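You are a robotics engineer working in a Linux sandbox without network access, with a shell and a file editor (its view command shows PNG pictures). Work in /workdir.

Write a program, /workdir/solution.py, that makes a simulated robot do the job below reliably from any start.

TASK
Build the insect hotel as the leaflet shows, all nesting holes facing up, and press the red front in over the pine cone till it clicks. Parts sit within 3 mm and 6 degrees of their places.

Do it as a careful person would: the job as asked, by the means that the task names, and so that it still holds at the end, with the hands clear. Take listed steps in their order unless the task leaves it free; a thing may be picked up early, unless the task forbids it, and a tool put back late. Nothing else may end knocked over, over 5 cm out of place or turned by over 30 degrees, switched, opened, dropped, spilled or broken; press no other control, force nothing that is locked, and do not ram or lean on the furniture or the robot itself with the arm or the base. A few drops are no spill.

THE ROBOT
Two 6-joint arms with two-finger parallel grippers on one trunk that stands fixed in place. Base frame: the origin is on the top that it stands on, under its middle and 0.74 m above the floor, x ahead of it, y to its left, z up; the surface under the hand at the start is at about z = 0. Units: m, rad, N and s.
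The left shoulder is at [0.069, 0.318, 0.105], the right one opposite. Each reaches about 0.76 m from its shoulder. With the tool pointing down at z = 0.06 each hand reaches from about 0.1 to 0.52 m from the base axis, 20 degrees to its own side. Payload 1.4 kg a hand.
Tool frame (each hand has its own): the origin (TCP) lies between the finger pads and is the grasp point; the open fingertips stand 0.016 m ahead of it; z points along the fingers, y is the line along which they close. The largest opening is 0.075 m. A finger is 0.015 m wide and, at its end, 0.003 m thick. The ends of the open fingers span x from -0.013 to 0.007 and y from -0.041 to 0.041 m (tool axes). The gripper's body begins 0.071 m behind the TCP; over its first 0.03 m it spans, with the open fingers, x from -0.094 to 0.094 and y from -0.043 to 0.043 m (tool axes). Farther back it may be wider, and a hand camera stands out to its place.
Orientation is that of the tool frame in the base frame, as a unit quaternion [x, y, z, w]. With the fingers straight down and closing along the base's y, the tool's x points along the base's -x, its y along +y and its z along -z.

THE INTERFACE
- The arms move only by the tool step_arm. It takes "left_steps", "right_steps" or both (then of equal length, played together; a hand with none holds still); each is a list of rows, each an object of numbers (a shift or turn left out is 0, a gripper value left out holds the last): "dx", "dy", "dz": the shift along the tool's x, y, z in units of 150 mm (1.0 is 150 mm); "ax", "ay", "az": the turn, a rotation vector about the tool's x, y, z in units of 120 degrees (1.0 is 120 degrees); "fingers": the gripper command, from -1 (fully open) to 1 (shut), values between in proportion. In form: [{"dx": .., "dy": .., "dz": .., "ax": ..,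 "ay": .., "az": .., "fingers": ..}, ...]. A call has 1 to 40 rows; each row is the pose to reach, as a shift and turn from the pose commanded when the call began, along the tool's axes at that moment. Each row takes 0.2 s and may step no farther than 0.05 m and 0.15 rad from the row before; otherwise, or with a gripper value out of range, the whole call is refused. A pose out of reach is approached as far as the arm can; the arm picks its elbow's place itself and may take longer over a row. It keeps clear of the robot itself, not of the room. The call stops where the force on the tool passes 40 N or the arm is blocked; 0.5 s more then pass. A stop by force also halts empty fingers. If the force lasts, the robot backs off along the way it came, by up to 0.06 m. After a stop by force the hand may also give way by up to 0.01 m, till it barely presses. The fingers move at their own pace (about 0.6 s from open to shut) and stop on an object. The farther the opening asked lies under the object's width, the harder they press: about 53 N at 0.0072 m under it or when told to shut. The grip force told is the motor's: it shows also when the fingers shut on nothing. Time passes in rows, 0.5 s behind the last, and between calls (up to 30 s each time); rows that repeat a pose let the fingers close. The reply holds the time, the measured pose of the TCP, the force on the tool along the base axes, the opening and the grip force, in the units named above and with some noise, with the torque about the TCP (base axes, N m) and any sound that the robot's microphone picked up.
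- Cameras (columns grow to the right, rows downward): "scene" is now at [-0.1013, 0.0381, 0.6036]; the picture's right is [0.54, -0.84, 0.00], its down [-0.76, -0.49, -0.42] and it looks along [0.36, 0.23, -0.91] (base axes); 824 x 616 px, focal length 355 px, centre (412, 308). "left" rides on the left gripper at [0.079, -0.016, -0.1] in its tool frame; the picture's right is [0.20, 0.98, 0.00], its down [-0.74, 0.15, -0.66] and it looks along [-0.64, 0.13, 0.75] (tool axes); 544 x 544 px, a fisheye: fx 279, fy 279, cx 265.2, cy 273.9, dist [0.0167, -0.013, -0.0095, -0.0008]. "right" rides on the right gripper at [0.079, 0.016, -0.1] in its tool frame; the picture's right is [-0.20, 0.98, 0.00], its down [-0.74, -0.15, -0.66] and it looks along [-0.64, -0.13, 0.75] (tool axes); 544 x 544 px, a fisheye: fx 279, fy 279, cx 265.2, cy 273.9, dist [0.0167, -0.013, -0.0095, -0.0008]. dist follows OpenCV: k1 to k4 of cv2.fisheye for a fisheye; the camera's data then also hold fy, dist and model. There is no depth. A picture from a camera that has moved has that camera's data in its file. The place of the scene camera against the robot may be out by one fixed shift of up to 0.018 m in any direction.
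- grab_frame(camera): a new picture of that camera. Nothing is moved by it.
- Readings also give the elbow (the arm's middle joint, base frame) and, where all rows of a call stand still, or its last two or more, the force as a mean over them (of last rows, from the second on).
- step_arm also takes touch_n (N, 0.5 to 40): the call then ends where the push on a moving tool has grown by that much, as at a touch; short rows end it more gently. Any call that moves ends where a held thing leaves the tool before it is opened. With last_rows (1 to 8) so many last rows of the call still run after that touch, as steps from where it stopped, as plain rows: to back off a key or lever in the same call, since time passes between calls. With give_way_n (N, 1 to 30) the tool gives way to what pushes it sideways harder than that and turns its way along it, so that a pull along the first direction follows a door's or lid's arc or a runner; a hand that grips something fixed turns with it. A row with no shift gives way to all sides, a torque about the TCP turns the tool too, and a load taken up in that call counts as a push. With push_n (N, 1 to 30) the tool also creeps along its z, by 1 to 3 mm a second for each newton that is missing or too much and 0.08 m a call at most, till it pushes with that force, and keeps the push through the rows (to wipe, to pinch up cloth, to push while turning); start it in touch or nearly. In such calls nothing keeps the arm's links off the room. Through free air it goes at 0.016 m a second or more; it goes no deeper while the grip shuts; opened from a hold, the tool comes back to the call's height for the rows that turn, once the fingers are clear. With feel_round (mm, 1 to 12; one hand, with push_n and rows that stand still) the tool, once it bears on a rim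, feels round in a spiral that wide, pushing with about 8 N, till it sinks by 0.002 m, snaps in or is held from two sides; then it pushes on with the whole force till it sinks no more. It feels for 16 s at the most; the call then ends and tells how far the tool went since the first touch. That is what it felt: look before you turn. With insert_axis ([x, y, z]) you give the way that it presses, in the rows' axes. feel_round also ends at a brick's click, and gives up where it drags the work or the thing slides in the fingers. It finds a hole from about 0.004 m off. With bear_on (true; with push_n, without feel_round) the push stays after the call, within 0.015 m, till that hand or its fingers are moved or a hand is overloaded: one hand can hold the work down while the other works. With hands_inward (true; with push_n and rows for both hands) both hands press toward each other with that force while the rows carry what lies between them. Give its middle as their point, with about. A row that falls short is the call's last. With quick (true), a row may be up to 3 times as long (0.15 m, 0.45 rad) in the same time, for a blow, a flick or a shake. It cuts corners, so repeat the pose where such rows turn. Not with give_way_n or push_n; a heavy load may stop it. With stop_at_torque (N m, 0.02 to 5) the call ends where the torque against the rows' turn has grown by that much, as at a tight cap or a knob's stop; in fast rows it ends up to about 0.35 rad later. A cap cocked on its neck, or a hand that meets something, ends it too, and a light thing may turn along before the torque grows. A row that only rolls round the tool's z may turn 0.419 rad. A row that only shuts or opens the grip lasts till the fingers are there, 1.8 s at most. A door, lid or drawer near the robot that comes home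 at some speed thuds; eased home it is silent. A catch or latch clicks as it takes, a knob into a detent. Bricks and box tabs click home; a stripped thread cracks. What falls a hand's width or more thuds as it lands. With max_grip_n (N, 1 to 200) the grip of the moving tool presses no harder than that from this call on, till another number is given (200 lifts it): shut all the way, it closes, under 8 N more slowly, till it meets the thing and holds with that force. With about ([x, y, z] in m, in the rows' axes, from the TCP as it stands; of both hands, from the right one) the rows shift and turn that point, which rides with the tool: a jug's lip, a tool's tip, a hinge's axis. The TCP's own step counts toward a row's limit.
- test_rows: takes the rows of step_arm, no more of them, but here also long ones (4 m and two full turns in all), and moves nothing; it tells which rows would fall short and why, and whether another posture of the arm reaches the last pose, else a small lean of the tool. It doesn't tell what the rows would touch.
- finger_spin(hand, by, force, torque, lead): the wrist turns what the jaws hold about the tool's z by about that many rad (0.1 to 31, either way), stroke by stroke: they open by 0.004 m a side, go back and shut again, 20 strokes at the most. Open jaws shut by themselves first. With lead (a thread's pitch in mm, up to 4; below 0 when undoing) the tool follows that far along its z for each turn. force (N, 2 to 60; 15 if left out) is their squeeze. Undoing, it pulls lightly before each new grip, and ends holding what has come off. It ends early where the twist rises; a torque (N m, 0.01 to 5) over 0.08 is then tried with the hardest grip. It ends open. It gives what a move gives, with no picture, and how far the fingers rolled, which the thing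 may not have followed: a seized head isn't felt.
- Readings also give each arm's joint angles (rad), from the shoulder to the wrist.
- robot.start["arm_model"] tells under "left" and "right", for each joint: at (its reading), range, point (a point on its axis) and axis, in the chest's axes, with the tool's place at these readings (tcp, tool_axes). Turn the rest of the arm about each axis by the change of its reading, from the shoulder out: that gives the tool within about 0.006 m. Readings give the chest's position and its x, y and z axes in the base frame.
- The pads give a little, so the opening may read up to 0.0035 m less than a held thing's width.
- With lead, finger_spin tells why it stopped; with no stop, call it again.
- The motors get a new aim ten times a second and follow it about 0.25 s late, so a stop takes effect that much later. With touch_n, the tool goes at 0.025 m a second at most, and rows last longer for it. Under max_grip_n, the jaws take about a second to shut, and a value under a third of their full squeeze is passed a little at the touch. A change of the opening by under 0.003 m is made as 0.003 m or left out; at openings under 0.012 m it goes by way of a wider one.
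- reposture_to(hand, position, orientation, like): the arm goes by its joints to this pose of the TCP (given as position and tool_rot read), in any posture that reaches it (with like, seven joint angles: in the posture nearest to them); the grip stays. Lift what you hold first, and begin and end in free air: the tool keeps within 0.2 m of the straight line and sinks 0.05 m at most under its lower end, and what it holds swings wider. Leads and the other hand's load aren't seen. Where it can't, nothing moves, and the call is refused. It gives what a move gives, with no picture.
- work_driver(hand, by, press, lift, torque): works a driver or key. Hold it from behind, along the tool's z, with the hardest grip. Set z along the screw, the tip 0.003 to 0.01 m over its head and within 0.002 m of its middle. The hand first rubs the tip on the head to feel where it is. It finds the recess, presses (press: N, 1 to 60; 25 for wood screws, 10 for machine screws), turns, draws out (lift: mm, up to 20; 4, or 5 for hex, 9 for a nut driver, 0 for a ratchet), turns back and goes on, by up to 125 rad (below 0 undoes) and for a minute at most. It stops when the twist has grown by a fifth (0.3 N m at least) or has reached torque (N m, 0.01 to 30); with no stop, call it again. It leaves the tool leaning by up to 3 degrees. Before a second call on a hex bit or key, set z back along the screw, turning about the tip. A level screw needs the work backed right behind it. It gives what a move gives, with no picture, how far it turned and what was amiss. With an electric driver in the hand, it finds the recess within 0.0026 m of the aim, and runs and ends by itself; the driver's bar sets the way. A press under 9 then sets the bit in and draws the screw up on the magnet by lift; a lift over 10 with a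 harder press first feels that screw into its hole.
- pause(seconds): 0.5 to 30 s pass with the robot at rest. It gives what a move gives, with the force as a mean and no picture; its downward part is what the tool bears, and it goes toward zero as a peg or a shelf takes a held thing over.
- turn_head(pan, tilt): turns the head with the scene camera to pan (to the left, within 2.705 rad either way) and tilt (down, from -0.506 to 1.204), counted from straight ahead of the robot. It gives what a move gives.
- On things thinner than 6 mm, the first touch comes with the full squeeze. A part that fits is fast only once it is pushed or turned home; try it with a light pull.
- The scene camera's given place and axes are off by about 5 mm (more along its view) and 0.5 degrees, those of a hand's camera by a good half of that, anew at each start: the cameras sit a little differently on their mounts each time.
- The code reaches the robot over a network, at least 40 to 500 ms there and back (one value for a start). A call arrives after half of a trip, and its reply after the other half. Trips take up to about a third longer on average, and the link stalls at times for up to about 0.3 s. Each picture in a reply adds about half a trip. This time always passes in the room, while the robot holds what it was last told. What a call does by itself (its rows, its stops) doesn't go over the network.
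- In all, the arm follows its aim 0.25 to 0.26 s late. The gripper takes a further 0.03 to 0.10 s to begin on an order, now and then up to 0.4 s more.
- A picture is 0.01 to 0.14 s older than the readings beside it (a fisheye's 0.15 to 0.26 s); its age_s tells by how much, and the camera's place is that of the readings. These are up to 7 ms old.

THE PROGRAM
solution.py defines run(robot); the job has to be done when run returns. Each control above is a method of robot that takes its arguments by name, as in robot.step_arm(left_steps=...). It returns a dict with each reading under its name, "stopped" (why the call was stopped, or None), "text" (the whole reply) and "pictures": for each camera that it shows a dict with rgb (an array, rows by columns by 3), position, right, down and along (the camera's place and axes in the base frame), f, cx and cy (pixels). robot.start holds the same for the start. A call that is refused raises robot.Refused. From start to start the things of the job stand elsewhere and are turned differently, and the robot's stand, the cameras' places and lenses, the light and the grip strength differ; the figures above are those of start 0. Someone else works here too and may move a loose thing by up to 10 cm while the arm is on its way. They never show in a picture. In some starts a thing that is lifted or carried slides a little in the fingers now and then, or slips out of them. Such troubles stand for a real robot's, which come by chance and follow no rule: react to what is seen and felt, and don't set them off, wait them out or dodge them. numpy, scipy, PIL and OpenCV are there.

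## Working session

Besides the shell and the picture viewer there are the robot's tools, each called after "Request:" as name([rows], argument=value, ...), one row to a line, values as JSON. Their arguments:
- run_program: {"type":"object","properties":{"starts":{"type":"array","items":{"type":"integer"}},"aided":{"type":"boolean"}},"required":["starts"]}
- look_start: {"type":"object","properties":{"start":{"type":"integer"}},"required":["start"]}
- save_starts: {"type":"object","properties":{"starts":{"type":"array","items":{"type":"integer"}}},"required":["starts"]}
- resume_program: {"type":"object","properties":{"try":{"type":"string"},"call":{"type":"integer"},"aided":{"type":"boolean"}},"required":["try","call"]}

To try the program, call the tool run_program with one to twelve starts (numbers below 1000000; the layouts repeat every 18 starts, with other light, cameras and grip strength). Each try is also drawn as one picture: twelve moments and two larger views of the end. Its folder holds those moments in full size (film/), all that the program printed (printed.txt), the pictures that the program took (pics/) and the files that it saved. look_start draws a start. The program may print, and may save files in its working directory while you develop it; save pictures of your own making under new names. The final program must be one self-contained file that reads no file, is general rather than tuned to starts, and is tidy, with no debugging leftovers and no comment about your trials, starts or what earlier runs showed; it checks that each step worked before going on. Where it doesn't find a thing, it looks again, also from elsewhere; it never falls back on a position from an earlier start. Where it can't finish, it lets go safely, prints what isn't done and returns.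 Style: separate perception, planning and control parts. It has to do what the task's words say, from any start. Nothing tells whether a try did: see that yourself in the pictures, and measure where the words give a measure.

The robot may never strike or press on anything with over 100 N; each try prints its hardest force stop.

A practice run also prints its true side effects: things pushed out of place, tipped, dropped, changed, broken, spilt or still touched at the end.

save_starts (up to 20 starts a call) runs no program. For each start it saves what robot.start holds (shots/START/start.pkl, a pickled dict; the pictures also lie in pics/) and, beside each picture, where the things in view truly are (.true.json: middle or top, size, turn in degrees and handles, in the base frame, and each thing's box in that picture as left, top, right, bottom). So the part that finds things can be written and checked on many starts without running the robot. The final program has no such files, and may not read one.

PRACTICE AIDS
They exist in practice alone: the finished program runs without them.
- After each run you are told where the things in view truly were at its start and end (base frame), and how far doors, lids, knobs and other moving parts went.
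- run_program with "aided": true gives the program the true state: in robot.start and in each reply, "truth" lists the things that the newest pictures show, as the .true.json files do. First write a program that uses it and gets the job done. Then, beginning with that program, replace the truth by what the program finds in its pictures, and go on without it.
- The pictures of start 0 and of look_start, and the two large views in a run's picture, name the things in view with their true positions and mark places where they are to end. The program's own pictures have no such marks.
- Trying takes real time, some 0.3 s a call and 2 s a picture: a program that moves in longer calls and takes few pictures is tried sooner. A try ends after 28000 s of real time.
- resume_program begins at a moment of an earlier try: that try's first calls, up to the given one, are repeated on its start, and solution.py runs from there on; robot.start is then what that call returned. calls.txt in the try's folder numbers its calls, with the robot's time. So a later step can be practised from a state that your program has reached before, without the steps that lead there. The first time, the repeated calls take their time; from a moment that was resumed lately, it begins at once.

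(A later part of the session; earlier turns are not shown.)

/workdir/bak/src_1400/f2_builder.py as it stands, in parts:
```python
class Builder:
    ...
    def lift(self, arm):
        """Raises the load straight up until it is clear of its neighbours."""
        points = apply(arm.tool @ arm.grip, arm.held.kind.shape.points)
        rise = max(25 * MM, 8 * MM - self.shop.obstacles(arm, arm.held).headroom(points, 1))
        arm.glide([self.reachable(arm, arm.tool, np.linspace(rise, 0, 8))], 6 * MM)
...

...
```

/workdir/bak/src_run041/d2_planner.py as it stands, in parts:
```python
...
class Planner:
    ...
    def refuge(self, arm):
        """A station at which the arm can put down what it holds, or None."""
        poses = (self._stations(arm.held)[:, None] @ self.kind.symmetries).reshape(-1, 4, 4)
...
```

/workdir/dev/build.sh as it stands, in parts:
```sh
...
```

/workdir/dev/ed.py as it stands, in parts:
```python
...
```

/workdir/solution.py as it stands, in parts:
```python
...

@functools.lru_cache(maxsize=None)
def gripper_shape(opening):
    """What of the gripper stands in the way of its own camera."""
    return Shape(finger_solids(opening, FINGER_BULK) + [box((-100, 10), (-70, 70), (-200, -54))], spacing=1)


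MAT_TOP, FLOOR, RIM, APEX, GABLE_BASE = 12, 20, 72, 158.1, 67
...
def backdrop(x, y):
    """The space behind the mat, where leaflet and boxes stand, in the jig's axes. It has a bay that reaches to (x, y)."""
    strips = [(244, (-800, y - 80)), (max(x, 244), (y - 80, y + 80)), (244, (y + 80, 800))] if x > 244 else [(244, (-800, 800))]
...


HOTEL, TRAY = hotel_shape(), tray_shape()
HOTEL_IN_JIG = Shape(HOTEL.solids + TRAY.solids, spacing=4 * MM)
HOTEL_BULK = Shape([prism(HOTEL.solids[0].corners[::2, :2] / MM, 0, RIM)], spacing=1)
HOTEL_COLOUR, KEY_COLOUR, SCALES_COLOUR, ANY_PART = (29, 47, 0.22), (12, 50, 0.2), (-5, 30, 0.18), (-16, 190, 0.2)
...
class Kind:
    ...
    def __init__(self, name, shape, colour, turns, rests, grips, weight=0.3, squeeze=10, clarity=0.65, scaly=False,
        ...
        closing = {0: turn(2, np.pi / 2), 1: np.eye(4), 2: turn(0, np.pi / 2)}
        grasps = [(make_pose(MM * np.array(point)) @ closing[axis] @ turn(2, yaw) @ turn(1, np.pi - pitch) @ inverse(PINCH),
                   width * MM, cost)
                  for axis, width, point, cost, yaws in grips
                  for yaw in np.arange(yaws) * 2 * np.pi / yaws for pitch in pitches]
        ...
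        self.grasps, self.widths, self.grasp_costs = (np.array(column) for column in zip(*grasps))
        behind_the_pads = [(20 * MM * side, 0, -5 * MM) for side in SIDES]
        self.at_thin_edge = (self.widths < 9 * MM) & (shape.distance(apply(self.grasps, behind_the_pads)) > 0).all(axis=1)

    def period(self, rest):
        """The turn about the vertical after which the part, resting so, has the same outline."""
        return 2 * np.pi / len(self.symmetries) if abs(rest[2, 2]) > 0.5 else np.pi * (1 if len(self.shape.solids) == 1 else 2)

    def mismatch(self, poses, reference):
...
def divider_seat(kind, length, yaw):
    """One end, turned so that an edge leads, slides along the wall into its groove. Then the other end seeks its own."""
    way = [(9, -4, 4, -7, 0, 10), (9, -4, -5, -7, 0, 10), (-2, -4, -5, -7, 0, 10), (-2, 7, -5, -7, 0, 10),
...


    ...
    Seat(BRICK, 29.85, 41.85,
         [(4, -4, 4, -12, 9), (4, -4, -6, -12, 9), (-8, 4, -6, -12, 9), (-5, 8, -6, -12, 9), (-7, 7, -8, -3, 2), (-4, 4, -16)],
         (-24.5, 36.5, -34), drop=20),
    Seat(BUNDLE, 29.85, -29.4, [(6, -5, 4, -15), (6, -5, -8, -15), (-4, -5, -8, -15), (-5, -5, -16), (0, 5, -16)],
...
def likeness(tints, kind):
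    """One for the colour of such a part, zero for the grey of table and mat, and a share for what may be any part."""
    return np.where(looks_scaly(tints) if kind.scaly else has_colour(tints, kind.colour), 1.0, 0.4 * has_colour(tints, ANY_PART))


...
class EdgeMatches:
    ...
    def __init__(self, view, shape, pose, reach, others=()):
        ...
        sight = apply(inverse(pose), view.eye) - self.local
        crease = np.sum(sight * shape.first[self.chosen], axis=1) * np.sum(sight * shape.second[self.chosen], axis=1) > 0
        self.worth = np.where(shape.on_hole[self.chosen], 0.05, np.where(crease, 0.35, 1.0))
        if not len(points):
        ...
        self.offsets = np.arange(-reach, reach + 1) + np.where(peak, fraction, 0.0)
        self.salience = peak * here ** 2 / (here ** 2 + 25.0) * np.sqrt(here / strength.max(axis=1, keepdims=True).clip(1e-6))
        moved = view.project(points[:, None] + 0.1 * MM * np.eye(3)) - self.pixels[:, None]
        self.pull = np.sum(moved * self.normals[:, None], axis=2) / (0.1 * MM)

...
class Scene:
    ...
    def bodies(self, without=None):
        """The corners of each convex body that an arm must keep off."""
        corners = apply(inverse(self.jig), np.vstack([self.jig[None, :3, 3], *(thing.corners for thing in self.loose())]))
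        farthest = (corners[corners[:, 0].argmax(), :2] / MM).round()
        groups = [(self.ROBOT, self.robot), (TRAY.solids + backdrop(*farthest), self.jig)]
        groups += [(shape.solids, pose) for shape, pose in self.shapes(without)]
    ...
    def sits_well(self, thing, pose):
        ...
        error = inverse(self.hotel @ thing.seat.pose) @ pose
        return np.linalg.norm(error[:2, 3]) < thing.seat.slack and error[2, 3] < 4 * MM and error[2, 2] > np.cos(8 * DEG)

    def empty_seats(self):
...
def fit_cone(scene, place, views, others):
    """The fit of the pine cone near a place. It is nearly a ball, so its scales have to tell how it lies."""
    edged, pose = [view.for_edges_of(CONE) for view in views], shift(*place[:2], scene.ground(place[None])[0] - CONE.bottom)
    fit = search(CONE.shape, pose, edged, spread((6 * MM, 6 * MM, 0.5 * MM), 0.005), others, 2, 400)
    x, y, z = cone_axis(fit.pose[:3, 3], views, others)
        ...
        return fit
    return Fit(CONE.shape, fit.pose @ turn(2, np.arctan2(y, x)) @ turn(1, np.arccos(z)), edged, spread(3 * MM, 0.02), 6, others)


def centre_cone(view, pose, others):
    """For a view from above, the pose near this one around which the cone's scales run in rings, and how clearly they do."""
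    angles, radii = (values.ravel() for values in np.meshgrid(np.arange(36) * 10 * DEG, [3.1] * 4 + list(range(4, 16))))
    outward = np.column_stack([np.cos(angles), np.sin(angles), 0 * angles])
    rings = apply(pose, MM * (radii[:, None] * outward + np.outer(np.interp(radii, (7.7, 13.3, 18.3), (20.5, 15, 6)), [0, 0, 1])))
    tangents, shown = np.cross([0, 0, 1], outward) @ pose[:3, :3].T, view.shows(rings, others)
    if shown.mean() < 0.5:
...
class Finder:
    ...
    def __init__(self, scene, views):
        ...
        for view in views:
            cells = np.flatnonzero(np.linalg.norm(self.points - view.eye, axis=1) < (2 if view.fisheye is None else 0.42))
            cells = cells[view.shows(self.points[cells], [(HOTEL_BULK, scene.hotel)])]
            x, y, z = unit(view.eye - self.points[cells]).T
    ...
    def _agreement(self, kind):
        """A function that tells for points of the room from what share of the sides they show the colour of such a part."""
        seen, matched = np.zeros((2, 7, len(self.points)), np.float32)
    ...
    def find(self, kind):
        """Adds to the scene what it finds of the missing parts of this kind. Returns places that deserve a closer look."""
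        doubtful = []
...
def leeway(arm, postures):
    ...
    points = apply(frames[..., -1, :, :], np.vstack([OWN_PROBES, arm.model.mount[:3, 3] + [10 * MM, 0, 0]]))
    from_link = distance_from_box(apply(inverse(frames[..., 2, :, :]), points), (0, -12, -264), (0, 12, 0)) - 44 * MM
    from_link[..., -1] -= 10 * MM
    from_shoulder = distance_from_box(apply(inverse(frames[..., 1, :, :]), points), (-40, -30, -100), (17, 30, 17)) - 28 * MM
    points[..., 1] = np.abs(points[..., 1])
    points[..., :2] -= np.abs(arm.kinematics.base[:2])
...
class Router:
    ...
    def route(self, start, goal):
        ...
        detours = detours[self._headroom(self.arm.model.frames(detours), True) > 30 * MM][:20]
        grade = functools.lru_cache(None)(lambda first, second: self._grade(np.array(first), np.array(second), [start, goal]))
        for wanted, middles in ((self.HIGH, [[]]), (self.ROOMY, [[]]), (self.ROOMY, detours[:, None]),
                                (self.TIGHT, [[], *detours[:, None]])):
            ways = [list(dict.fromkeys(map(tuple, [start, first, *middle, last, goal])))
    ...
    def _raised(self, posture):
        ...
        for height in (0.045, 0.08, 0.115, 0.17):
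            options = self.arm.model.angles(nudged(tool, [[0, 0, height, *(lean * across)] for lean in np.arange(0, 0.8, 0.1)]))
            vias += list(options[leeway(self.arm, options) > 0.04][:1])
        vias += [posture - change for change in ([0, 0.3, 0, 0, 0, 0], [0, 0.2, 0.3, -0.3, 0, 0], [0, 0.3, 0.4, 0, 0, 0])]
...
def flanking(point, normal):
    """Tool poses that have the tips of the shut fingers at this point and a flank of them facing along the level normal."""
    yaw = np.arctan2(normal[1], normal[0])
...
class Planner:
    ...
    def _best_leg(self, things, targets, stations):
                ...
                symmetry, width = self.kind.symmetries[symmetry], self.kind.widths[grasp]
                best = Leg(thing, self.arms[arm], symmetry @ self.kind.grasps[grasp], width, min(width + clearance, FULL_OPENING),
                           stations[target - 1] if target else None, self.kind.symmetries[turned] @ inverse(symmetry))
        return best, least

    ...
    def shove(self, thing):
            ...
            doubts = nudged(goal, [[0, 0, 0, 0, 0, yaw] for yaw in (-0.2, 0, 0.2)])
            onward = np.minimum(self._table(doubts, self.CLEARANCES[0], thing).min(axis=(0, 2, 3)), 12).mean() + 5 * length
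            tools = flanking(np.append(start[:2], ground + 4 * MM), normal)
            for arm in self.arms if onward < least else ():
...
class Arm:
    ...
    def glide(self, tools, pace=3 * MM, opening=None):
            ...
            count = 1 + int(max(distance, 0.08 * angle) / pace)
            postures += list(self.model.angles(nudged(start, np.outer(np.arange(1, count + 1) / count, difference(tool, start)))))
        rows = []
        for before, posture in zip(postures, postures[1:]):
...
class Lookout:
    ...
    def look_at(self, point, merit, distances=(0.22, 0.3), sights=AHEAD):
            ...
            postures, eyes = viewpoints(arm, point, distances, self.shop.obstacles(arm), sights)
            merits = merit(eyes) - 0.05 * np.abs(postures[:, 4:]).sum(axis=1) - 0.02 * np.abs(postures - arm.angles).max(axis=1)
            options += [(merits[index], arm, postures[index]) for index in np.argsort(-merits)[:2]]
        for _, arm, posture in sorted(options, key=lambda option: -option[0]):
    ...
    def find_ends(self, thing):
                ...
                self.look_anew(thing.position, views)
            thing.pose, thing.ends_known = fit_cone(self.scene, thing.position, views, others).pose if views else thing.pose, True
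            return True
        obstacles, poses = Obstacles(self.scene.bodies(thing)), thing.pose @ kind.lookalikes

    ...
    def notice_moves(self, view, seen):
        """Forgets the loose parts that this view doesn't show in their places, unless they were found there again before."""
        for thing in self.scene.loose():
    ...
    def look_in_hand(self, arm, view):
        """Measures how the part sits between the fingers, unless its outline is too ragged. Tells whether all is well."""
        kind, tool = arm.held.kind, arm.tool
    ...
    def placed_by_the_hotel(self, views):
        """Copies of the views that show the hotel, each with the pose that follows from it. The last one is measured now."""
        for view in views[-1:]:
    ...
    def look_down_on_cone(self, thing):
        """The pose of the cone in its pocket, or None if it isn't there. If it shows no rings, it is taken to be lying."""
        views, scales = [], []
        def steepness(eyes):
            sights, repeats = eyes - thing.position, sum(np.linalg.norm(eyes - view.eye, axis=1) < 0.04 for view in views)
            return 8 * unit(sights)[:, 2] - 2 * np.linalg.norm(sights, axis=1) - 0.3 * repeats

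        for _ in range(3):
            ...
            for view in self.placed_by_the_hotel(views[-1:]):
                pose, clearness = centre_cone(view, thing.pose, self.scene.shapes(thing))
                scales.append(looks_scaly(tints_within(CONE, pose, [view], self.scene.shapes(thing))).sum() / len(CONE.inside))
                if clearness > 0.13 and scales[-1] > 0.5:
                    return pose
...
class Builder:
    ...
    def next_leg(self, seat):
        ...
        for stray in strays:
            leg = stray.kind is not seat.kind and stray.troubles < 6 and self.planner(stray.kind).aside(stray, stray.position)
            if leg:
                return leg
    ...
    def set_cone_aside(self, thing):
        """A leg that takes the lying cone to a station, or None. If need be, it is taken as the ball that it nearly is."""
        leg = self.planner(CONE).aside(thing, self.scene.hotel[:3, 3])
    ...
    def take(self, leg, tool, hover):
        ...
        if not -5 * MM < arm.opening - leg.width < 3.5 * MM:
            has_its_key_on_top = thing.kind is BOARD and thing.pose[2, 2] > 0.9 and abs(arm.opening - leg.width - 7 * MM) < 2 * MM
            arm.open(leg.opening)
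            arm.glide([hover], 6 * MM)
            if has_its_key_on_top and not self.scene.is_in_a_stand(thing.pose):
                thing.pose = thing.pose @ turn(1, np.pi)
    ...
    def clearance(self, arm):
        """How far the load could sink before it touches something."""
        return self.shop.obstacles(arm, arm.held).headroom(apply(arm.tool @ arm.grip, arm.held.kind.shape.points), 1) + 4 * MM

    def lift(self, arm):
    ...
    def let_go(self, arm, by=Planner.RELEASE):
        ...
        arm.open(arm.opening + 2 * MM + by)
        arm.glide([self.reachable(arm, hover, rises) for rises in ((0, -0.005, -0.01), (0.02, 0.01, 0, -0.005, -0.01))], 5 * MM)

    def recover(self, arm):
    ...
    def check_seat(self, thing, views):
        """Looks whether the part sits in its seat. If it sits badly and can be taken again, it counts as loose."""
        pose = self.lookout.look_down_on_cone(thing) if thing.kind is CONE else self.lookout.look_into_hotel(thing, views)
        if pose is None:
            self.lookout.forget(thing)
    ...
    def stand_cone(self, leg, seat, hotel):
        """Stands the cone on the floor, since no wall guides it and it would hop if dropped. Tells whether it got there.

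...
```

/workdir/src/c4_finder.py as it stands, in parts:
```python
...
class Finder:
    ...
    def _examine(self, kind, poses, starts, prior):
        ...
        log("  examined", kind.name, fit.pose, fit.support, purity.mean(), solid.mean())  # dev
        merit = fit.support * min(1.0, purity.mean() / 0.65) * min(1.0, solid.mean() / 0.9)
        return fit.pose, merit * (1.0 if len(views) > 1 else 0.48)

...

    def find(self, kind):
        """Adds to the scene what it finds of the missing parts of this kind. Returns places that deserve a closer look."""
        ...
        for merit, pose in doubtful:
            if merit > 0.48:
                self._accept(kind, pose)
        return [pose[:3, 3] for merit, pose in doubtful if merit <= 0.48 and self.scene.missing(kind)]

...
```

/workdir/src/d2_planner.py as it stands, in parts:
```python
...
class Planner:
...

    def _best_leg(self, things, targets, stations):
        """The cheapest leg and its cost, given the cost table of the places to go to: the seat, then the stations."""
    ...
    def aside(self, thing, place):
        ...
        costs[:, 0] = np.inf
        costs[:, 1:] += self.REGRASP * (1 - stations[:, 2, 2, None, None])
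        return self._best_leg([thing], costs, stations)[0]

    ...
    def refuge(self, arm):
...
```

```bash
cd /workdir; python - <<'E'
exec(open('/workdir/dev/ed.py').read())
between('b_','''    """The space behind the mat,''','\n\nHOTEL, TRAY =','''    """The space behind the mat, where leaflet and boxes stand, in the jig's axes. A bay in it reaches to (x, y)."""
    strips = [(244, (-800, 800))]
    if x > 244:
        strips = [(244, (-800, y - 80)), (x, (y - 80, y + 80)), (244, (y + 80, 800))]
    return [box((front + 0.42 * height, 600), ys, (0, height + 20))
            for front, ys in strips for height in range(0, 330, 20)]
''')
sub('b_','''        return 2 * np.pi / len(self.symmetries) if abs(rest[2, 2]) > 0.5 else np.pi * (1 if len(self.shape.solids) == 1 else 2)
''','''        if abs(rest[2, 2]) > 0.5:
            return 2 * np.pi / len(self.symmetries)
        return np.pi if len(self.shape.solids) == 1 else 2 * np.pi
''')
sub('b_','''slides along the wall into its groove. Then the other end seeks its own.''','''slides along the wall into its groove. Then the other seeks its own.''')
sub('b_','''(-5, 8, -6, -12, 9), (-7, 7, -8, -3, 2), (-4, 4, -16)],
         (-24.5''','''(-5, 8, -6, -12, 9), (-7, 7, -8, -3, 2),
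          (-4, 4, -16)], (-24.5''')
sub('b_','''        grasps = [(make_pose(MM * np.array(point)) @ closing[axis] @ turn(2, yaw) @ turn(1, np.pi - pitch)
                   @ inverse(PINCH),
                   width * MM, cost)''','''        grasps = [(make_pose(MM * np.array(point)) @ closing[axis] @ turn(2, yaw) @ turn(1, np.pi - pitch)
                   @ inverse(PINCH), width * MM, cost)''')
sub('b_','''        behind_the_pads = [(20 * MM * side, 0, -5 * MM) for side in SIDES]
        self.at_thin_edge = (self.widths < 9
                             * MM) & (shape.distance(apply(self.grasps, behind_the_pads)) > 0).all(axis=1)''',
'''        behind_the_pads = apply(self.grasps, [(20 * MM * side, 0, -5 * MM) for side in SIDES])
        self.at_thin_edge = (self.widths < 9 * MM) & (shape.distance(behind_the_pads) > 0).all(axis=1)''')
sub('c1','''        self.salience = peak * here ** 2 / (here ** 2 + 25.0) * np.sqrt(here / strength.max(axis=1, keepdims=True).clip(1e-6))
''','''        strongest = strength.max(axis=1, keepdims=True).clip(1e-6)
        self.salience = peak * here ** 2 / (here ** 2 + 25.0) * np.sqrt(here / strongest)
''')
sub('c1','''    return np.where(looks_scaly(tints) if kind.scaly
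                    else has_colour(tints, kind.colour), 1.0, 0.4 * has_colour(tints, ANY_PART))''',
'''    matches = looks_scaly(tints) if kind.scaly else has_colour(tints, kind.colour)
    return np.where(matches, 1.0, 0.4 * has_colour(tints, ANY_PART))''')
sub('c1','''        crease = np.sum(sight * shape.first[self.chosen],
                        axis=1) * np.sum(sight * shape.second[self.chosen], axis=1) > 0''',
'''        first, second = (np.sum(sight * normals[self.chosen], axis=1) for normals in (shape.first, shape.second))
        crease = first * second > 0''')
sub('c3','''        return np.linalg.norm(error[:2, 3]) < thing.seat.slack and error[2, 3] < 4 * MM and error[2, 2] > np.cos(8 * DEG)
''','''        is_upright = error[2, 2] > np.cos(8 * DEG)
        return np.linalg.norm(error[:2, 3]) < thing.seat.slack and error[2, 3] < 4 * MM and is_upright
''')
sub('c3','''        corners = apply(inverse(self.jig),
                        np.vstack([self.jig[None, :3, 3], *(thing.corners for thing in self.loose())]))
''','''        corners = np.vstack([np.zeros(3), *(apply(inverse(self.jig), thing.corners) for thing in self.loose())])
''')
sub('c4','''For a view from above, the pose near this one around which the cone's scales run in rings, and how clearly they do.''','''For a view from above, the pose near this one around which the cone's scales run in rings, and how clearly.''')
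sub('c4','''A function that tells for points of the room from what share of the sides they show the colour of such a part.''','''A function that tells for any points from what share of the sides they show the colour of such a part.''')
sub('c4','''Adds to the scene what it finds of the missing parts of this kind. Returns places that deserve a closer look.''','''Adds the missing parts of this kind that it finds to the scene. Returns places that deserve a closer look.''')
sub('c4','''    edged, pose = [view.for_edges_of(CONE)
                   for view in views], shift(*place[:2], scene.ground(place[None])[0] - CONE.bottom)''',
'''    edged = [view.for_edges_of(CONE) for view in views]
    pose = shift(*place[:2], scene.ground(place[None])[0] - CONE.bottom)''')
sub('c4','''    return Fit(CONE.shape, fit.pose @ turn(2, np.arctan2(y, x)) @ turn(1, np.arccos(z)), edged,
               spread(3 * MM, 0.02), 6, others)''','''    lying = fit.pose @ turn(2, np.arctan2(y, x)) @ turn(1, np.arccos(z))
    return Fit(CONE.shape, lying, edged, spread(3 * MM, 0.02), 6, others)''')
sub('c4','''    rings = apply(pose, MM * (radii[:, None] * outward
                              + np.outer(np.interp(radii, (7.7, 13.3, 18.3), (20.5, 15, 6)), [0, 0, 1])))''',
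'''    heights = np.interp(radii, (7.7, 13.3, 18.3), (20.5, 15, 6))
    rings = apply(pose, MM * (radii[:, None] * outward + np.outer(heights, [0, 0, 1])))''')
sub('c4','''            cells = np.flatnonzero(np.linalg.norm(self.points - view.eye,
                                                  axis=1) < (2 if view.fisheye is None else 0.42))''',
'''            sight_range = 2 if view.fisheye is None else 0.42
            cells = np.flatnonzero(np.linalg.norm(self.points - view.eye, axis=1) < sight_range)''')
sub('d1','''            options = self.arm.model.angles(nudged(tool, [[0, 0, height, *(lean * across)] for lean in np.arange(0, 0.8, 0.1)]))
''','''            changes = [[0, 0, height, *(lean * across)] for lean in np.arange(0, 0.8, 0.1)]
            options = self.arm.model.angles(nudged(tool, changes))
''')
sub('d1','''    from_link = distance_from_box(apply(inverse(frames[..., 2, :, :]), points), (0, -12, -264), (0, 12, 0)) - 44 * MM
''','''    at_shoulder, at_elbow = (apply(inverse(frames[..., joint, :, :]), points) for joint in (1, 2))
    from_link = distance_from_box(at_elbow, (0, -12, -264), (0, 12, 0)) - 44 * MM
''')
sub('d1','''    from_shoulder = distance_from_box(apply(inverse(frames[..., 1, :, :]), points), (-40, -30, -100),
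                                      (17, 30, 17)) - 28 * MM''','''    from_shoulder = distance_from_box(at_shoulder, (-40, -30, -100), (17, 30, 17)) - 28 * MM''')
sub('d1','''        grade = functools.lru_cache(None)(lambda first,
                                          second: self._grade(np.array(first), np.array(second), [start, goal]))
''','''
        @functools.lru_cache(maxsize=None)
        def grade(first, second):
            return self._grade(np.array(first), np.array(second), [start, goal])

''')
sub('d2','''Tool poses that have the tips of the shut fingers at this point and a flank of them facing along the level normal.''','''Tool poses with the tips of the shut fingers at this point and a flank of them facing along the level normal.''')
sub('d2','''                best = Leg(thing, self.arms[arm], symmetry @ self.kind.grasps[grasp], width,
                           min(width + clearance, FULL_OPENING),
                           stations[target - 1] if target else None, self.kind.symmetries[turned] @ inverse(symmetry))''',
'''                opening, station = min(width + clearance, FULL_OPENING), stations[target - 1] if target else None
                best = Leg(thing, self.arms[arm], symmetry @ self.kind.grasps[grasp], width, opening, station,
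                           self.kind.symmetries[turned] @ inverse(symmetry))''')
sub('d2','''            onward = np.minimum(self._table(doubts, self.CLEARANCES[0], thing).min(axis=(0, 2, 3)),
                                12).mean() + 5 * length''','''            grasping = self._table(doubts, self.CLEARANCES[0], thing).min(axis=(0, 2, 3))
            onward = np.minimum(grasping, 12).mean() + 5 * length''')
sub('e_','''            postures += list(self.model.angles(nudged(start, np.outer(np.arange(1, count + 1) / count, difference(tool, start)))))
''','''            changes = np.outer(np.arange(1, count + 1) / count, difference(tool, start))
            postures += list(self.model.angles(nudged(start, changes)))
''')
sub('f1','''            merits = merit(eyes) - 0.05 * np.abs(postures[:, 4:]).sum(axis=1) - 0.02 * np.abs(postures - arm.angles).max(axis=1)
''','''            twist, way = np.abs(postures[:, 4:]).sum(axis=1), np.abs(postures - arm.angles).max(axis=1)
            merits = merit(eyes) - 0.05 * twist - 0.02 * way
''')
sub('f1','''Forgets the loose parts that this view doesn't show in their places, unless they were found there again before.''','''Forgets the loose parts that this view doesn't show in their places, unless that was a false alarm before.''')
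sub('f1','''Measures how the part sits between the fingers, unless its outline is too ragged. Tells whether all is well.''','''Measures how the part sits in the fingers, unless its outline is too ragged. Tells whether all is well.''')
sub('f1','''Copies of the views that show the hotel, each with the pose that follows from it. The last one is measured now.''','''Copies of the views that show the hotel, with the poses that follow from it. The last one is measured now.''')
sub('f1','''The pose of the cone in its pocket, or None if it isn't there. If it shows no rings, it is taken to be lying.''','''The pose of the cone in its pocket, or None if it isn't there. If it shows no rings, it counts as lying.''')
sub('f1','''                pose, clearness = centre_cone(view, thing.pose, self.scene.shapes(thing))
                scales.append(looks_scaly(tints_within(CONE, pose, [view], self.scene.shapes(thing))).sum() / len(CONE.inside))
''','''                others = self.scene.shapes(thing)
                pose, clearness = centre_cone(view, thing.pose, others)
                scales.append(looks_scaly(tints_within(CONE, pose, [view], others)).sum() / len(CONE.inside))
''')
sub('f1','''            thing.pose, thing.ends_known = fit_cone(self.scene, thing.position, views,
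                                                    others).pose if views else thing.pose, True
''','''            if views:
                thing.pose = fit_cone(self.scene, thing.position, views, others).pose
            thing.ends_known = True
''')
sub('f1','''            sights, repeats = eyes - thing.position, sum(np.linalg.norm(eyes - view.eye, axis=1) < 0.04
                                                         for view in views)
''','''            sights = eyes - thing.position
            repeats = sum(np.linalg.norm(eyes - view.eye, axis=1) < 0.04 for view in views)
''')
sub('f2','''            leg = stray.kind is not seat.kind and stray.troubles < 6 and self.planner(stray.kind).aside(stray, stray.position)
''','''            is_in_the_way = stray.kind is not seat.kind and stray.troubles < 6
            leg = is_in_the_way and self.planner(stray.kind).aside(stray, stray.position)
''')
sub('f2','''A leg that takes the lying cone to a station, or None. If need be, it is taken as the ball that it nearly is.''','''A leg that takes the lying cone to a station, or None. If need be, it is taken as the ball it nearly is.''')
sub('f2','''            has_its_key_on_top = thing.kind is BOARD and thing.pose[2, 2] > 0.9 and abs(arm.opening - leg.width - 7 * MM) < 2 * MM
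''','''            feels_a_key = thing.kind is BOARD and abs(arm.opening - leg.width - 7 * MM) < 2 * MM
''')
sub('f2','''            if has_its_key_on_top and not''','''            if feels_a_key and thing.pose[2, 2] > 0.9 and not''')
sub('f2','''        pose = self.lookout.look_down_on_cone(thing) if thing.kind is CONE else self.lookout.look_into_hotel(thing, views)
''','''        if thing.kind is CONE:
            pose = self.lookout.look_down_on_cone(thing)
        else:
            pose = self.lookout.look_into_hotel(thing, views)
''')
sub('f2','''Stands the cone on the floor, since no wall guides it and it would hop if dropped. Tells whether it got there.''','''Stands the cone on the floor, since no wall would guide its fall. Tells whether it got there.''')
sub('f2','''        return self.shop.obstacles(arm, arm.held).headroom(apply(arm.tool @ arm.grip, arm.held.kind.shape.points),
                                                           1) + 4 * MM''','''        points = apply(arm.tool @ arm.grip, arm.held.kind.shape.points)
        return self.shop.obstacles(arm, arm.held).headroom(points, 1) + 4 * MM''')
sub('f2','''        arm.glide([self.reachable(arm, hover, rises) for rises in ((0, -0.005, -0.01), (0.02, 0.01, 0, -0.005, -0.01))],
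                  5 * MM)''','''        way = [self.reachable(arm, hover, rises) for rises in ((0, -0.005, -0.01), (0.02, 0.01, 0, -0.005, -0.01))]
        arm.glide(way, 5 * MM)''')
E
bash dev/build.sh final; awk 'length($0)>120{print NR": "$0}' solution.py | cut -c1-170; (timeout 560 python dev/mock.py 5 > /tmp/mock3.txt 2>&1 &) ; timeout 560 python dev/mock.py 0 2>&1 | tail -3; sleep 15; tail -3 /tmp/mock3.txt
```

```text
Stopped: no pine cone is to be found within reach. Not put in: pine cone, red front, roof board, roof board.
mock 0 calls 933 cpu 376 bad [(11, 3), (13, 3), (15, 473), (16, 305), (17, 346), (18, 234)] mishaps 6 hits 0
```

```bash
cd /workdir; sleep 45; tail -3 /tmp/mock3.txt; grep -n "pine cone\|GAUGE\|MISHAP\|anew\|put down" /tmp/mock/m_start0/log.txt | cut -c1-190 | tail -70
```

```text
Not sure that it sits in its place: a pine cone.
mock 5 calls 1175 cpu 394 bad [(8, 3), (9, 3), (11, 4), (12, 3), (15, 13)] mishaps 10 hits 44
682: 753  284 closely pine cone <200.0 -1.4 31.6 yaw117.8 lean18.8,-36.3 DOWN> 0.433 1 30 94 [-0.3 -1.2 0.0 0.1 0.1 -16.7] 229
685: 767  285 put down [1.5 -0.3 -12.3 -3.0 -4.2 -5.7]
686: 769  285 forget pine cone <46.9 581.3 19.2 yaw-0.0 lean-67.0,0.0 DOWN>
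690: 777  288   examined pine cone <50.5 580.8 21.7 yaw-0.0 lean0.1,-0.0> 0.452 0.972 0.992
691: 777  289   examined pine cone <50.4 580.8 21.7 yaw-0.0 lean0.0,0.0> 0.451 0.972 0.992
692: 777  289   examined pine cone <50.4 580.8 21.7 yaw-0.0 lean0.1,0.0> 0.452 0.967 0.992
693: 777  290   examined pine cone <50.4 581.0 21.6 yaw-0.0 lean0.1,0.0> 0.448 0.972 0.992
694: 777  290 survey 4 missing ['pine cone']
699: 785  293   examined pine cone <50.4 581.4 21.6 yaw-0.0 lean0.1,0.0> 0.403 0.952 0.979
700: 785  294   examined pine cone <50.3 581.5 21.5 yaw-0.0 lean0.1,0.0> 0.398 0.947 0.979
701: 785  294   examined pine cone <50.3 581.3 21.7 yaw-0.0 lean0.1,0.0> 0.404 0.957 0.979
702: 785  295   examined pine cone <50.3 581.5 21.5 yaw-0.0 lean0.0,0.0> 0.398 0.947 0.979
703: 785  295 survey 8 missing ['pine cone']
712: 804  301   examined pine cone <50.4 581.4 21.6 yaw-0.0 lean0.1,0.0> 0.403 0.952 0.983
713: 804  302   examined pine cone <50.3 581.5 21.5 yaw-0.0 lean0.1,0.0> 0.398 0.947 0.98
714: 804  302   examined pine cone <50.3 581.3 21.7 yaw-0.0 lean0.1,0.0> 0.404 0.957 0.983
715: 804  302 survey 16 missing ['pine cone']
720: 813  307   examined pine cone <50.8 581.4 21.9 yaw0.0 lean0.0,0.0> 0.41 0.973 0.986
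721: 813  308   examined pine cone <50.3 581.3 21.7 yaw-0.0 lean0.1,0.0> 0.404 0.957 0.986
722: 813  309   examined pine cone <52.3 581.0 22.1 yaw-0.0 lean-0.0,-0.0> 0.387 0.975 0.986
723: 813  309 survey 20 missing ['pine cone']
728: 826  315   examined pine cone <50.8 581.4 21.9 yaw0.0 lean0.0,0.0> 0.41 0.973 0.986
729: 826  315   examined pine cone <50.3 581.3 21.7 yaw-0.0 lean0.1,0.0> 0.404 0.957 0.986
730: 826  316   examined pine cone <52.3 581.0 22.1 yaw-0.0 lean-0.0,-0.0> 0.387 0.975 0.986
731: 826  316 survey 24 missing ['pine cone']
736: 834  322   examined pine cone <50.8 581.4 21.9 yaw0.0 lean0.0,0.0> 0.41 0.973 0.987
737: 834  323   examined pine cone <50.5 581.4 21.8 yaw0.0 lean0.1,0.0> 0.39 0.957 0.987
738: 834  323   examined pine cone <50.6 581.4 21.8 yaw0.0 lean0.1,0.0> 0.391 0.957 0.985
739: 834  323 survey 28 missing ['pine cone']
743: 834  323 MISHAP no plan for pine cone
752: 854  330   examined pine cone <50.3 577.8 21.4 yaw0.0 lean-0.0,0.0> 0.468 0.978 0.978
753: 854  330   examined pine cone <50.4 577.7 21.4 yaw0.0 lean-0.0,0.0> 0.468 0.978 0.978
754: 854  331   examined pine cone <50.3 577.8 21.4 yaw0.0 lean0.0,0.0> 0.466 0.978 0.978
755: 854  331 survey 9 missing ['pine cone']
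760: 862  335   examined pine cone <52.2 578.3 20.2 yaw118.9 lean19.4,-34.9 DOWN> 0.381 0.99 1
761: 862  336   examined pine cone <52.2 578.2 20.1 yaw118.9 lean19.3,-35.0 DOWN> 0.379 0.995 1
762: 862  336   examined pine cone <52.2 578.3 20.2 yaw119.0 lean19.8,-35.0 DOWN> 0.38 0.995 1
763: 862  337   examined pine cone <51.7 578.7 21.6 yaw0.0 lean-0.0,-0.0> 0.408 1 0.99
764: 862  337 survey 13 missing ['pine cone']
769: 874  342   examined pine cone <52.2 578.3 20.2 yaw118.9 lean19.4,-34.9 DOWN> 0.381 0.99 1
770: 874  343   examined pine cone <52.2 578.2 20.1 yaw118.9 lean19.3,-35.0 DOWN> 0.379 0.995 1
771: 874  344   examined pine cone <52.2 578.3 20.2 yaw119.0 lean19.8,-35.0 DOWN> 0.38 0.995 1
772: 874  344   examined pine cone <51.7 578.7 21.6 yaw0.0 lean-0.0,-0.0> 0.408 1 0.99
773: 874  344 survey 17 missing ['pine cone']
778: 883  350   examined pine cone <50.5 580.0 22.0 yaw-0.0 lean0.0,0.1> 0.402 0.992 0.997
779: 883  350   examined pine cone <52.1 580.7 21.0 yaw-0.0 lean-0.0,-0.0> 0.423 0.978 0.991
780: 883  351   examined pine cone <52.2 578.3 20.2 yaw119.0 lean19.8,-35.0 DOWN> 0.38 0.995 1
781: 883  352   examined pine cone <50.5 580.1 22.0 yaw-0.0 lean0.0,0.1> 0.401 0.992 0.997
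782: 883  352 survey 21 missing ['pine cone']
786: 883  352 MISHAP no plan for pine cone
795: 903  359   examined pine cone <50.5 577.8 21.5 yaw0.0 lean-0.0,0.0> 0.473 0.989 0.978
796: 903  359   examined pine cone <50.5 577.6 21.4 yaw0.0 lean-0.0,0.0> 0.474 0.978 0.978
797: 903  360   examined pine cone <50.4 577.8 21.4 yaw0.0 lean-0.0,-0.0> 0.472 0.978 0.978
798: 903  360 survey 9 missing ['pine cone']
803: 911  365   examined pine cone <53.0 578.5 18.0 yaw145.8 lean31.0,-19.8 DOWN> 0.431 0.982 0.995
804: 911  365   examined pine cone <52.1 578.2 20.1 yaw118.9 lean18.8,-35.1 DOWN> 0.376 0.99 1
805: 911  366   examined pine cone <52.2 578.2 20.1 yaw118.9 lean19.0,-35.0 DOWN> 0.377 0.995 1
806: 911  367   examined pine cone <53.0 578.5 17.9 yaw145.8 lean30.9,-19.7 DOWN> 0.429 0.982 0.995
807: 911  367 survey 13 missing ['pine cone']
812: 923  372   examined pine cone <53.0 578.5 18.0 yaw145.8 lean31.0,-19.8 DOWN> 0.431 0.982 0.995
813: 923  373   examined pine cone <52.1 578.2 20.1 yaw118.9 lean18.8,-35.1 DOWN> 0.376 0.99 1
814: 923  374   examined pine cone <52.2 578.2 20.1 yaw118.9 lean19.0,-35.0 DOWN> 0.377 0.995 1
815: 923  375   examined pine cone <53.0 578.5 17.9 yaw145.8 lean30.9,-19.7 DOWN> 0.429 0.982 0.995
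816: 923  375 survey 17 missing ['pine cone']
821: 932  380   examined pine cone <51.6 579.2 22.8 yaw-0.0 lean0.0,-0.1> 0.376 0.987 0.997
822: 932  381   examined pine cone <51.9 580.2 21.1 yaw-0.0 lean-0.0,-0.0> 0.422 0.978 0.988
823: 932  382   examined pine cone <52.2 578.2 20.1 yaw118.9 lean19.0,-35.0 DOWN> 0.377 0.995 1
824: 932  382 survey 21 missing ['pine cone']
828: 932  382 MISHAP no plan for pine cone
829: 932  382 GIVEN UP no pine cone is to be found within reach
```

```bash
cd /workdir; python - <<'E'
import glob,re,numpy as np
rows=[]
for f in sorted(glob.glob('runs/0[234]*/log.txt')):
    if int(f[5:8])<25: continue
    L=open(f).read().split('\n')
    for i,l in enumerate(L):
        if 'examined pine cone' in l:
            p=np.array(re.search(r'<(\S+) (\S+) (\S+)',l).groups(),float); s,pu,so=map(float,l.split('>')[1].split())
            if pu>0.8 and 0.28<s<0.5: rows.append((f[5:-8],p.round(),s,pu,so))
seen=set()
for r in rows:
    k=(r[0],tuple((r[1][:2]/15).round()))
    if k not in seen: seen.add(k); print(*r)
E
```

```text
025_start72 [130.  46.  18.] 0.381 0.905 0.887
025_start73 [153.  -2.  16.] 0.355 0.855 0.886
025_start75 [467. 204.  33.] 0.496 0.899 0.919
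025_start77 [451. 195.  32.] 0.457 0.845 0.925
025_start80 [469. 318.  31.] 0.489 0.923 0.922
029_start84 [290. -61.  28.] 0.375 1.0 0.867
029_start88 [ 260. -304.   28.] 0.297 0.9 0.947
030_start93 [ 176. -151.   14.] 0.419 1.0 1.0
031_start105 [ 178. -271.   16.] 0.38 1.0 1.0
031_start106 [ 259. -318.   35.] 0.388 0.944 0.942
031_start106 [ 266. -327.   28.] 0.391 0.857 0.846
033_start124 [ 242. -309.   21.] 0.466 0.818 0.509
033_start125 [ 222. -288.   32.] 0.377 0.889 0.957
033_start129 [ 160. -138.   23.] 0.474 1.0 1.0
034_start130 [432. -38.  26.] 0.296 0.814 0.95
034_start130 [347. -35.  42.] 0.445 0.817 1.0
034_start130 [367. -31.  31.] 0.334 0.905 0.947
034_start130 [364. -38.  22.] 0.421 0.933 0.967
034_start130 [368. -33.  25.] 0.296 0.863 0.951
034_start130 [396. 142.  33.] 0.363 0.912 0.968
034_start131 [406.   0.  32.] 0.306 0.9 0.949
034_start131 [400.   8.  32.] 0.282 0.861 0.933
034_start132 [ 410. -188.   33.] 0.326 0.924 1.0
034_start132 [ 400. -205.   32.] 0.292 0.808 0.897
034_start133 [406. 213.  33.] 0.399 0.924 1.0
034_start134 [405. 120.  33.] 0.369 0.908 1.0
034_start134 [396. 119.  28.] 0.289 0.867 0.98
034_start135 [ 197. -305.   20.] 0.34 0.853 0.833
034_start135 [399.  36.  33.] 0.38 0.96 1.0
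034_start136 [412. -73.  33.] 0.432 0.943 1.0
034_start136 [414. -73.  33.] 0.369 0.95 1.0
034_start136 [382. -94.  30.] 0.288 0.813 1.0
034_start138 [382. 116.  33.] 0.303 0.941 0.99
034_start138 [383. 120.  32.] 0.338 0.943 1.0
034_start144 [174. 344.  22.] 0.465 0.896 1.0
034_start144 [356. 275.  33.] 0.333 0.918 1.0
034_start144 [358. 278.  33.] 0.49 0.886 1.0
034_start144 [171. 344.  17.] 0.308 0.843 0.973
034_start144 [326. 247.  32.] 0.289 0.84 1.0
035_start202 [170. -98.  22.] 0.375 1.0 0.812
035_start204 [ 273. -377.   28.] 0.487 0.9 0.946
035_start204 [152.   7.  19.] 0.479 0.892 0.992
035_start204 [152.   8.  20.] 0.466 0.892 0.992
035_start208 [ 398. -289.   31.] 0.283 0.943 0.993
035_start208 [ 418. -291.   28.] 0.303 0.819 0.981
035_start208 [ 432. -302.   28.] 0.39 0.947 0.975
035_start208 [ 198. -406.   20.] 0.289 0.905 0.915
036_start210 [462. 262.  33.] 0.494 0.832 0.968
036_start210 [377. -13.  30.] 0.383 0.98 1.0
036_start210 [423. -24.  32.] 0.446 0.975 0.958
036_start210 [ 162. -203.   19.] 0.458 0.955 0.682
036_start210 [268.  15.  32.] 0.399 0.867 0.733
037_start231 [ 159. -259.   21.] 0.448 1.0 0.824
037_start231 [ 181. -296.   21.] 0.409 0.924 0.8
037_start240 [509. -78.  23.] 0.455 0.873 0.933
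038_start247 [169. -71.  15.] 0.332 0.88 0.857
038_start249 [ 166. -209.   18.] 0.463 0.85 1.0
038_start249 [ 177. -216.   28.] 0.361 1.0 0.703
039_start250 [ 252. -317.   28.] 0.333 0.833 0.839
039_start251 [ 222. -304.   20.] 0.357 0.867 1.0
039_start251 [ 247. -278.   32.] 0.416 0.857 0.938
039_start251 [ 214. -304.   20.] 0.483 0.954 0.929
039_start251 [ 230. -273.   32.] 0.403 0.957 1.0
039_start252 [108.  44.  20.] 0.341 0.831 0.849
039_start276 [ 370. -343.   28.] 0.387 0.892 0.875
040_start260 [468. 316.  32.] 0.493 0.913 0.923
040_start264 [504. 298.  21.] 0.337 0.876 0.892
040_start266 [539. 126.  21.] 0.417 0.868 0.933
040_start266 [540. 128.  20.] 0.395 0.91 0.938
040_start294 [ 504. -246.   19.] 0.479 0.896 0.933
040_start294 [ 504. -248.   17.] 0.473 0.903 0.974
040_start294 [ 499. -249.   24.] 0.465 0.864 0.897
041_start142 [ 249. -308.   29.] 0.454 1.0 1.0
041_start143 [ 212. -312.   30.] 0.397 1.0 1.0
041_start143 [ 218. -282.   25.] 0.365 1.0 1.0
041_start143 [ 251. -287.   33.] 0.377 0.867 0.944
041_start148 [ 176. -122.   19.] 0.453 1.0 1.0
```

```bash
cd /workdir; python - <<'E'
import glob,re,numpy as np
rows=[]
for f in sorted(glob.glob('runs/0[234]*/log.txt')):
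    if int(f[5:8])<25: continue
    L=open(f).read().split('\n')
    th=[i for i,l in enumerate(L) if ' thing pine cone' in l]
    if not th: print('none',f); continue
    p0=np.array(re.search(r'<(\S+) (\S+) (\S+)',L[th[0]]).groups(),float)
    for l in L[:th[0]][::-1]:
        if 'examined pine cone' in l:
            p=np.array(re.search(r'<(\S+) (\S+) (\S+)',l).groups(),float)
            if np.linalg.norm(p-p0)<.5: rows.append(list(map(float,l.split('>')[1].split()))); break
r=np.array(rows); print(len(r)); print(np.percentile(r,[0,2,5,10,50],axis=0).round(2)); print(r[np.argsort(r[:,1])[:6]])
E
```

```text
136
[[0.49 0.77 0.89]
 [0.5  0.8  0.91]
 [0.51 0.84 0.92]
 [0.53 0.9  0.93]
 [0.6  0.95 0.97]]
[[0.55  0.769 0.891]
 [0.619 0.786 0.945]
 [0.626 0.793 0.923]
 [0.629 0.804 0.945]
 [0.595 0.828 0.971]
 [0.494 0.832 0.968]]
```

```bash
cd /workdir; python - <<'E'
exec(open('/workdir/dev/ed.py').read())
sub('c4','''min(1.0, purity.mean() / 0.65) * min(1.0, solid.mean() / 0.9)
''','''min(1.0, purity.mean() / (0.85 if kind.scaly else 0.65))
        merit *= min(1.0, solid.mean() / 0.9)
''')
sub('c4','''    def find(self, kind):''','''    def find(self, kind, least_merit=0.48):''')
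sub('c4','''            if merit > 0.48:
                self._accept(kind, pose)
        return [pose[:3, 3] for merit, pose in doubtful if merit <= 0.48 and self.scene.missing(kind)]''','''            if merit > least_merit:
                self._accept(kind, pose)
        return [pose[:3, 3] for merit, pose in doubtful if merit <= least_merit and self.scene.missing(kind)]''')
sub('f1','''        self.last_seen = []
        for thing in self.scene.loose():
            if thing.kind.marks''','''        if self.scene.missing(CONE):
            Finder(self.scene, views).find(CONE, least_merit=0.38)
        self.last_seen = []
        for thing in self.scene.loose():
            if thing.kind.marks''')
sub('d2','''        costs += np.linalg.norm(poses[:, :3, 3] - apply(self.scene.jig, [0.04, 0, 0]), axis=1) / 0.2
''','''        costs += self._remoteness(poses)
''')
sub('d2','''        costs[:, 1:] += self.REGRASP * (1 - stations[:, 2, 2, None, None])
''','''        costs[:, 1:] += (self.REGRASP * (1 - stations[:, 2, 2]) + self._remoteness(stations) / 2)[:, None, None]
''')
sub('d2','''    def _best_leg(self''','''    def _remoteness(self, poses):
        """What it costs to be far from the middle of the table, where a part that falls is likely to stay in reach."""
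        return np.linalg.norm(poses[:, :3, 3] - apply(self.scene.jig, [0.04, 0, 0]), axis=1) / 0.2

    def _best_leg(self''')
sub('d2','''A station at which the arm can put down what it holds, if possible in the middle of the table, or None.''','''A station at which the arm can put down what it holds, or None.''')
sub('d2','''What it costs to be far from the middle of the table, where a part that falls is likely to stay in reach.''','''The cost of being far from the table's middle, since a part that falls there may roll out of reach.''')
E
sed -n '/def aside/,/return self._best/p' src/d2_planner.py; cat > /tmp/xp.py <<'E'
PICK={s:[0,11,15,16,17] for s in range(20)}
E
(timeout 500 python dev/mock.py 6 /tmp/xp.py > /tmp/mock3.txt 2>&1 &) ; timeout 500 python dev/mock.py 0 /tmp/xp.py 2>&1 | tail -3; sleep 15; tail -3 /tmp/mock3.txt
```

```text
    def aside(self, thing, place):
        """A leg that only takes this part well away from a place, or None."""
        stations = self._stations()
        stations = stations[np.linalg.norm(stations[:, :3, 3] - place, axis=1) > self.ELBOW_ROOM]
        costs = self._table(np.array([thing.pose, *stations]), self.CLEARANCES[0])
        costs[:, 0] = np.inf
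        costs[:, 1:] += (self.REGRASP * (1 - stations[:, 2, 2]) + self._remoteness(stations) / 2)[:, None, None]
        return self._best_leg([thing], costs, stations)[0]
Stopped: every try with the pine cone went wrong. Not put in: pine cone, red front, roof board.
mock 0 calls 1001 cpu 391 bad [(1, 248), (2, 97), (3, 77), (4, 129), (5, 115), (6, 95), (7, 112), (8, 86), (9, 97), (10, 113), (12, 207), (13, 217), (14, 231), (15, 131), (16, 305), (17, 346), (18, 234)] mishaps 11 hits 0
Stopped: every try with the pine cone went wrong. Not put in: pine cone, red front, roof board.
mock 6 calls 863 cpu 368 bad [(1, 248), (2, 107), (3, 115), (4, 156), (5, 138), (6, 124), (7, 131), (8, 110), (9, 94), (10, 83), (11, 3), (12, 222), (13, 237), (14, 239), (15, 523), (16, 390), (17, 346), (18, 235)] mishaps 7 hits 0
```

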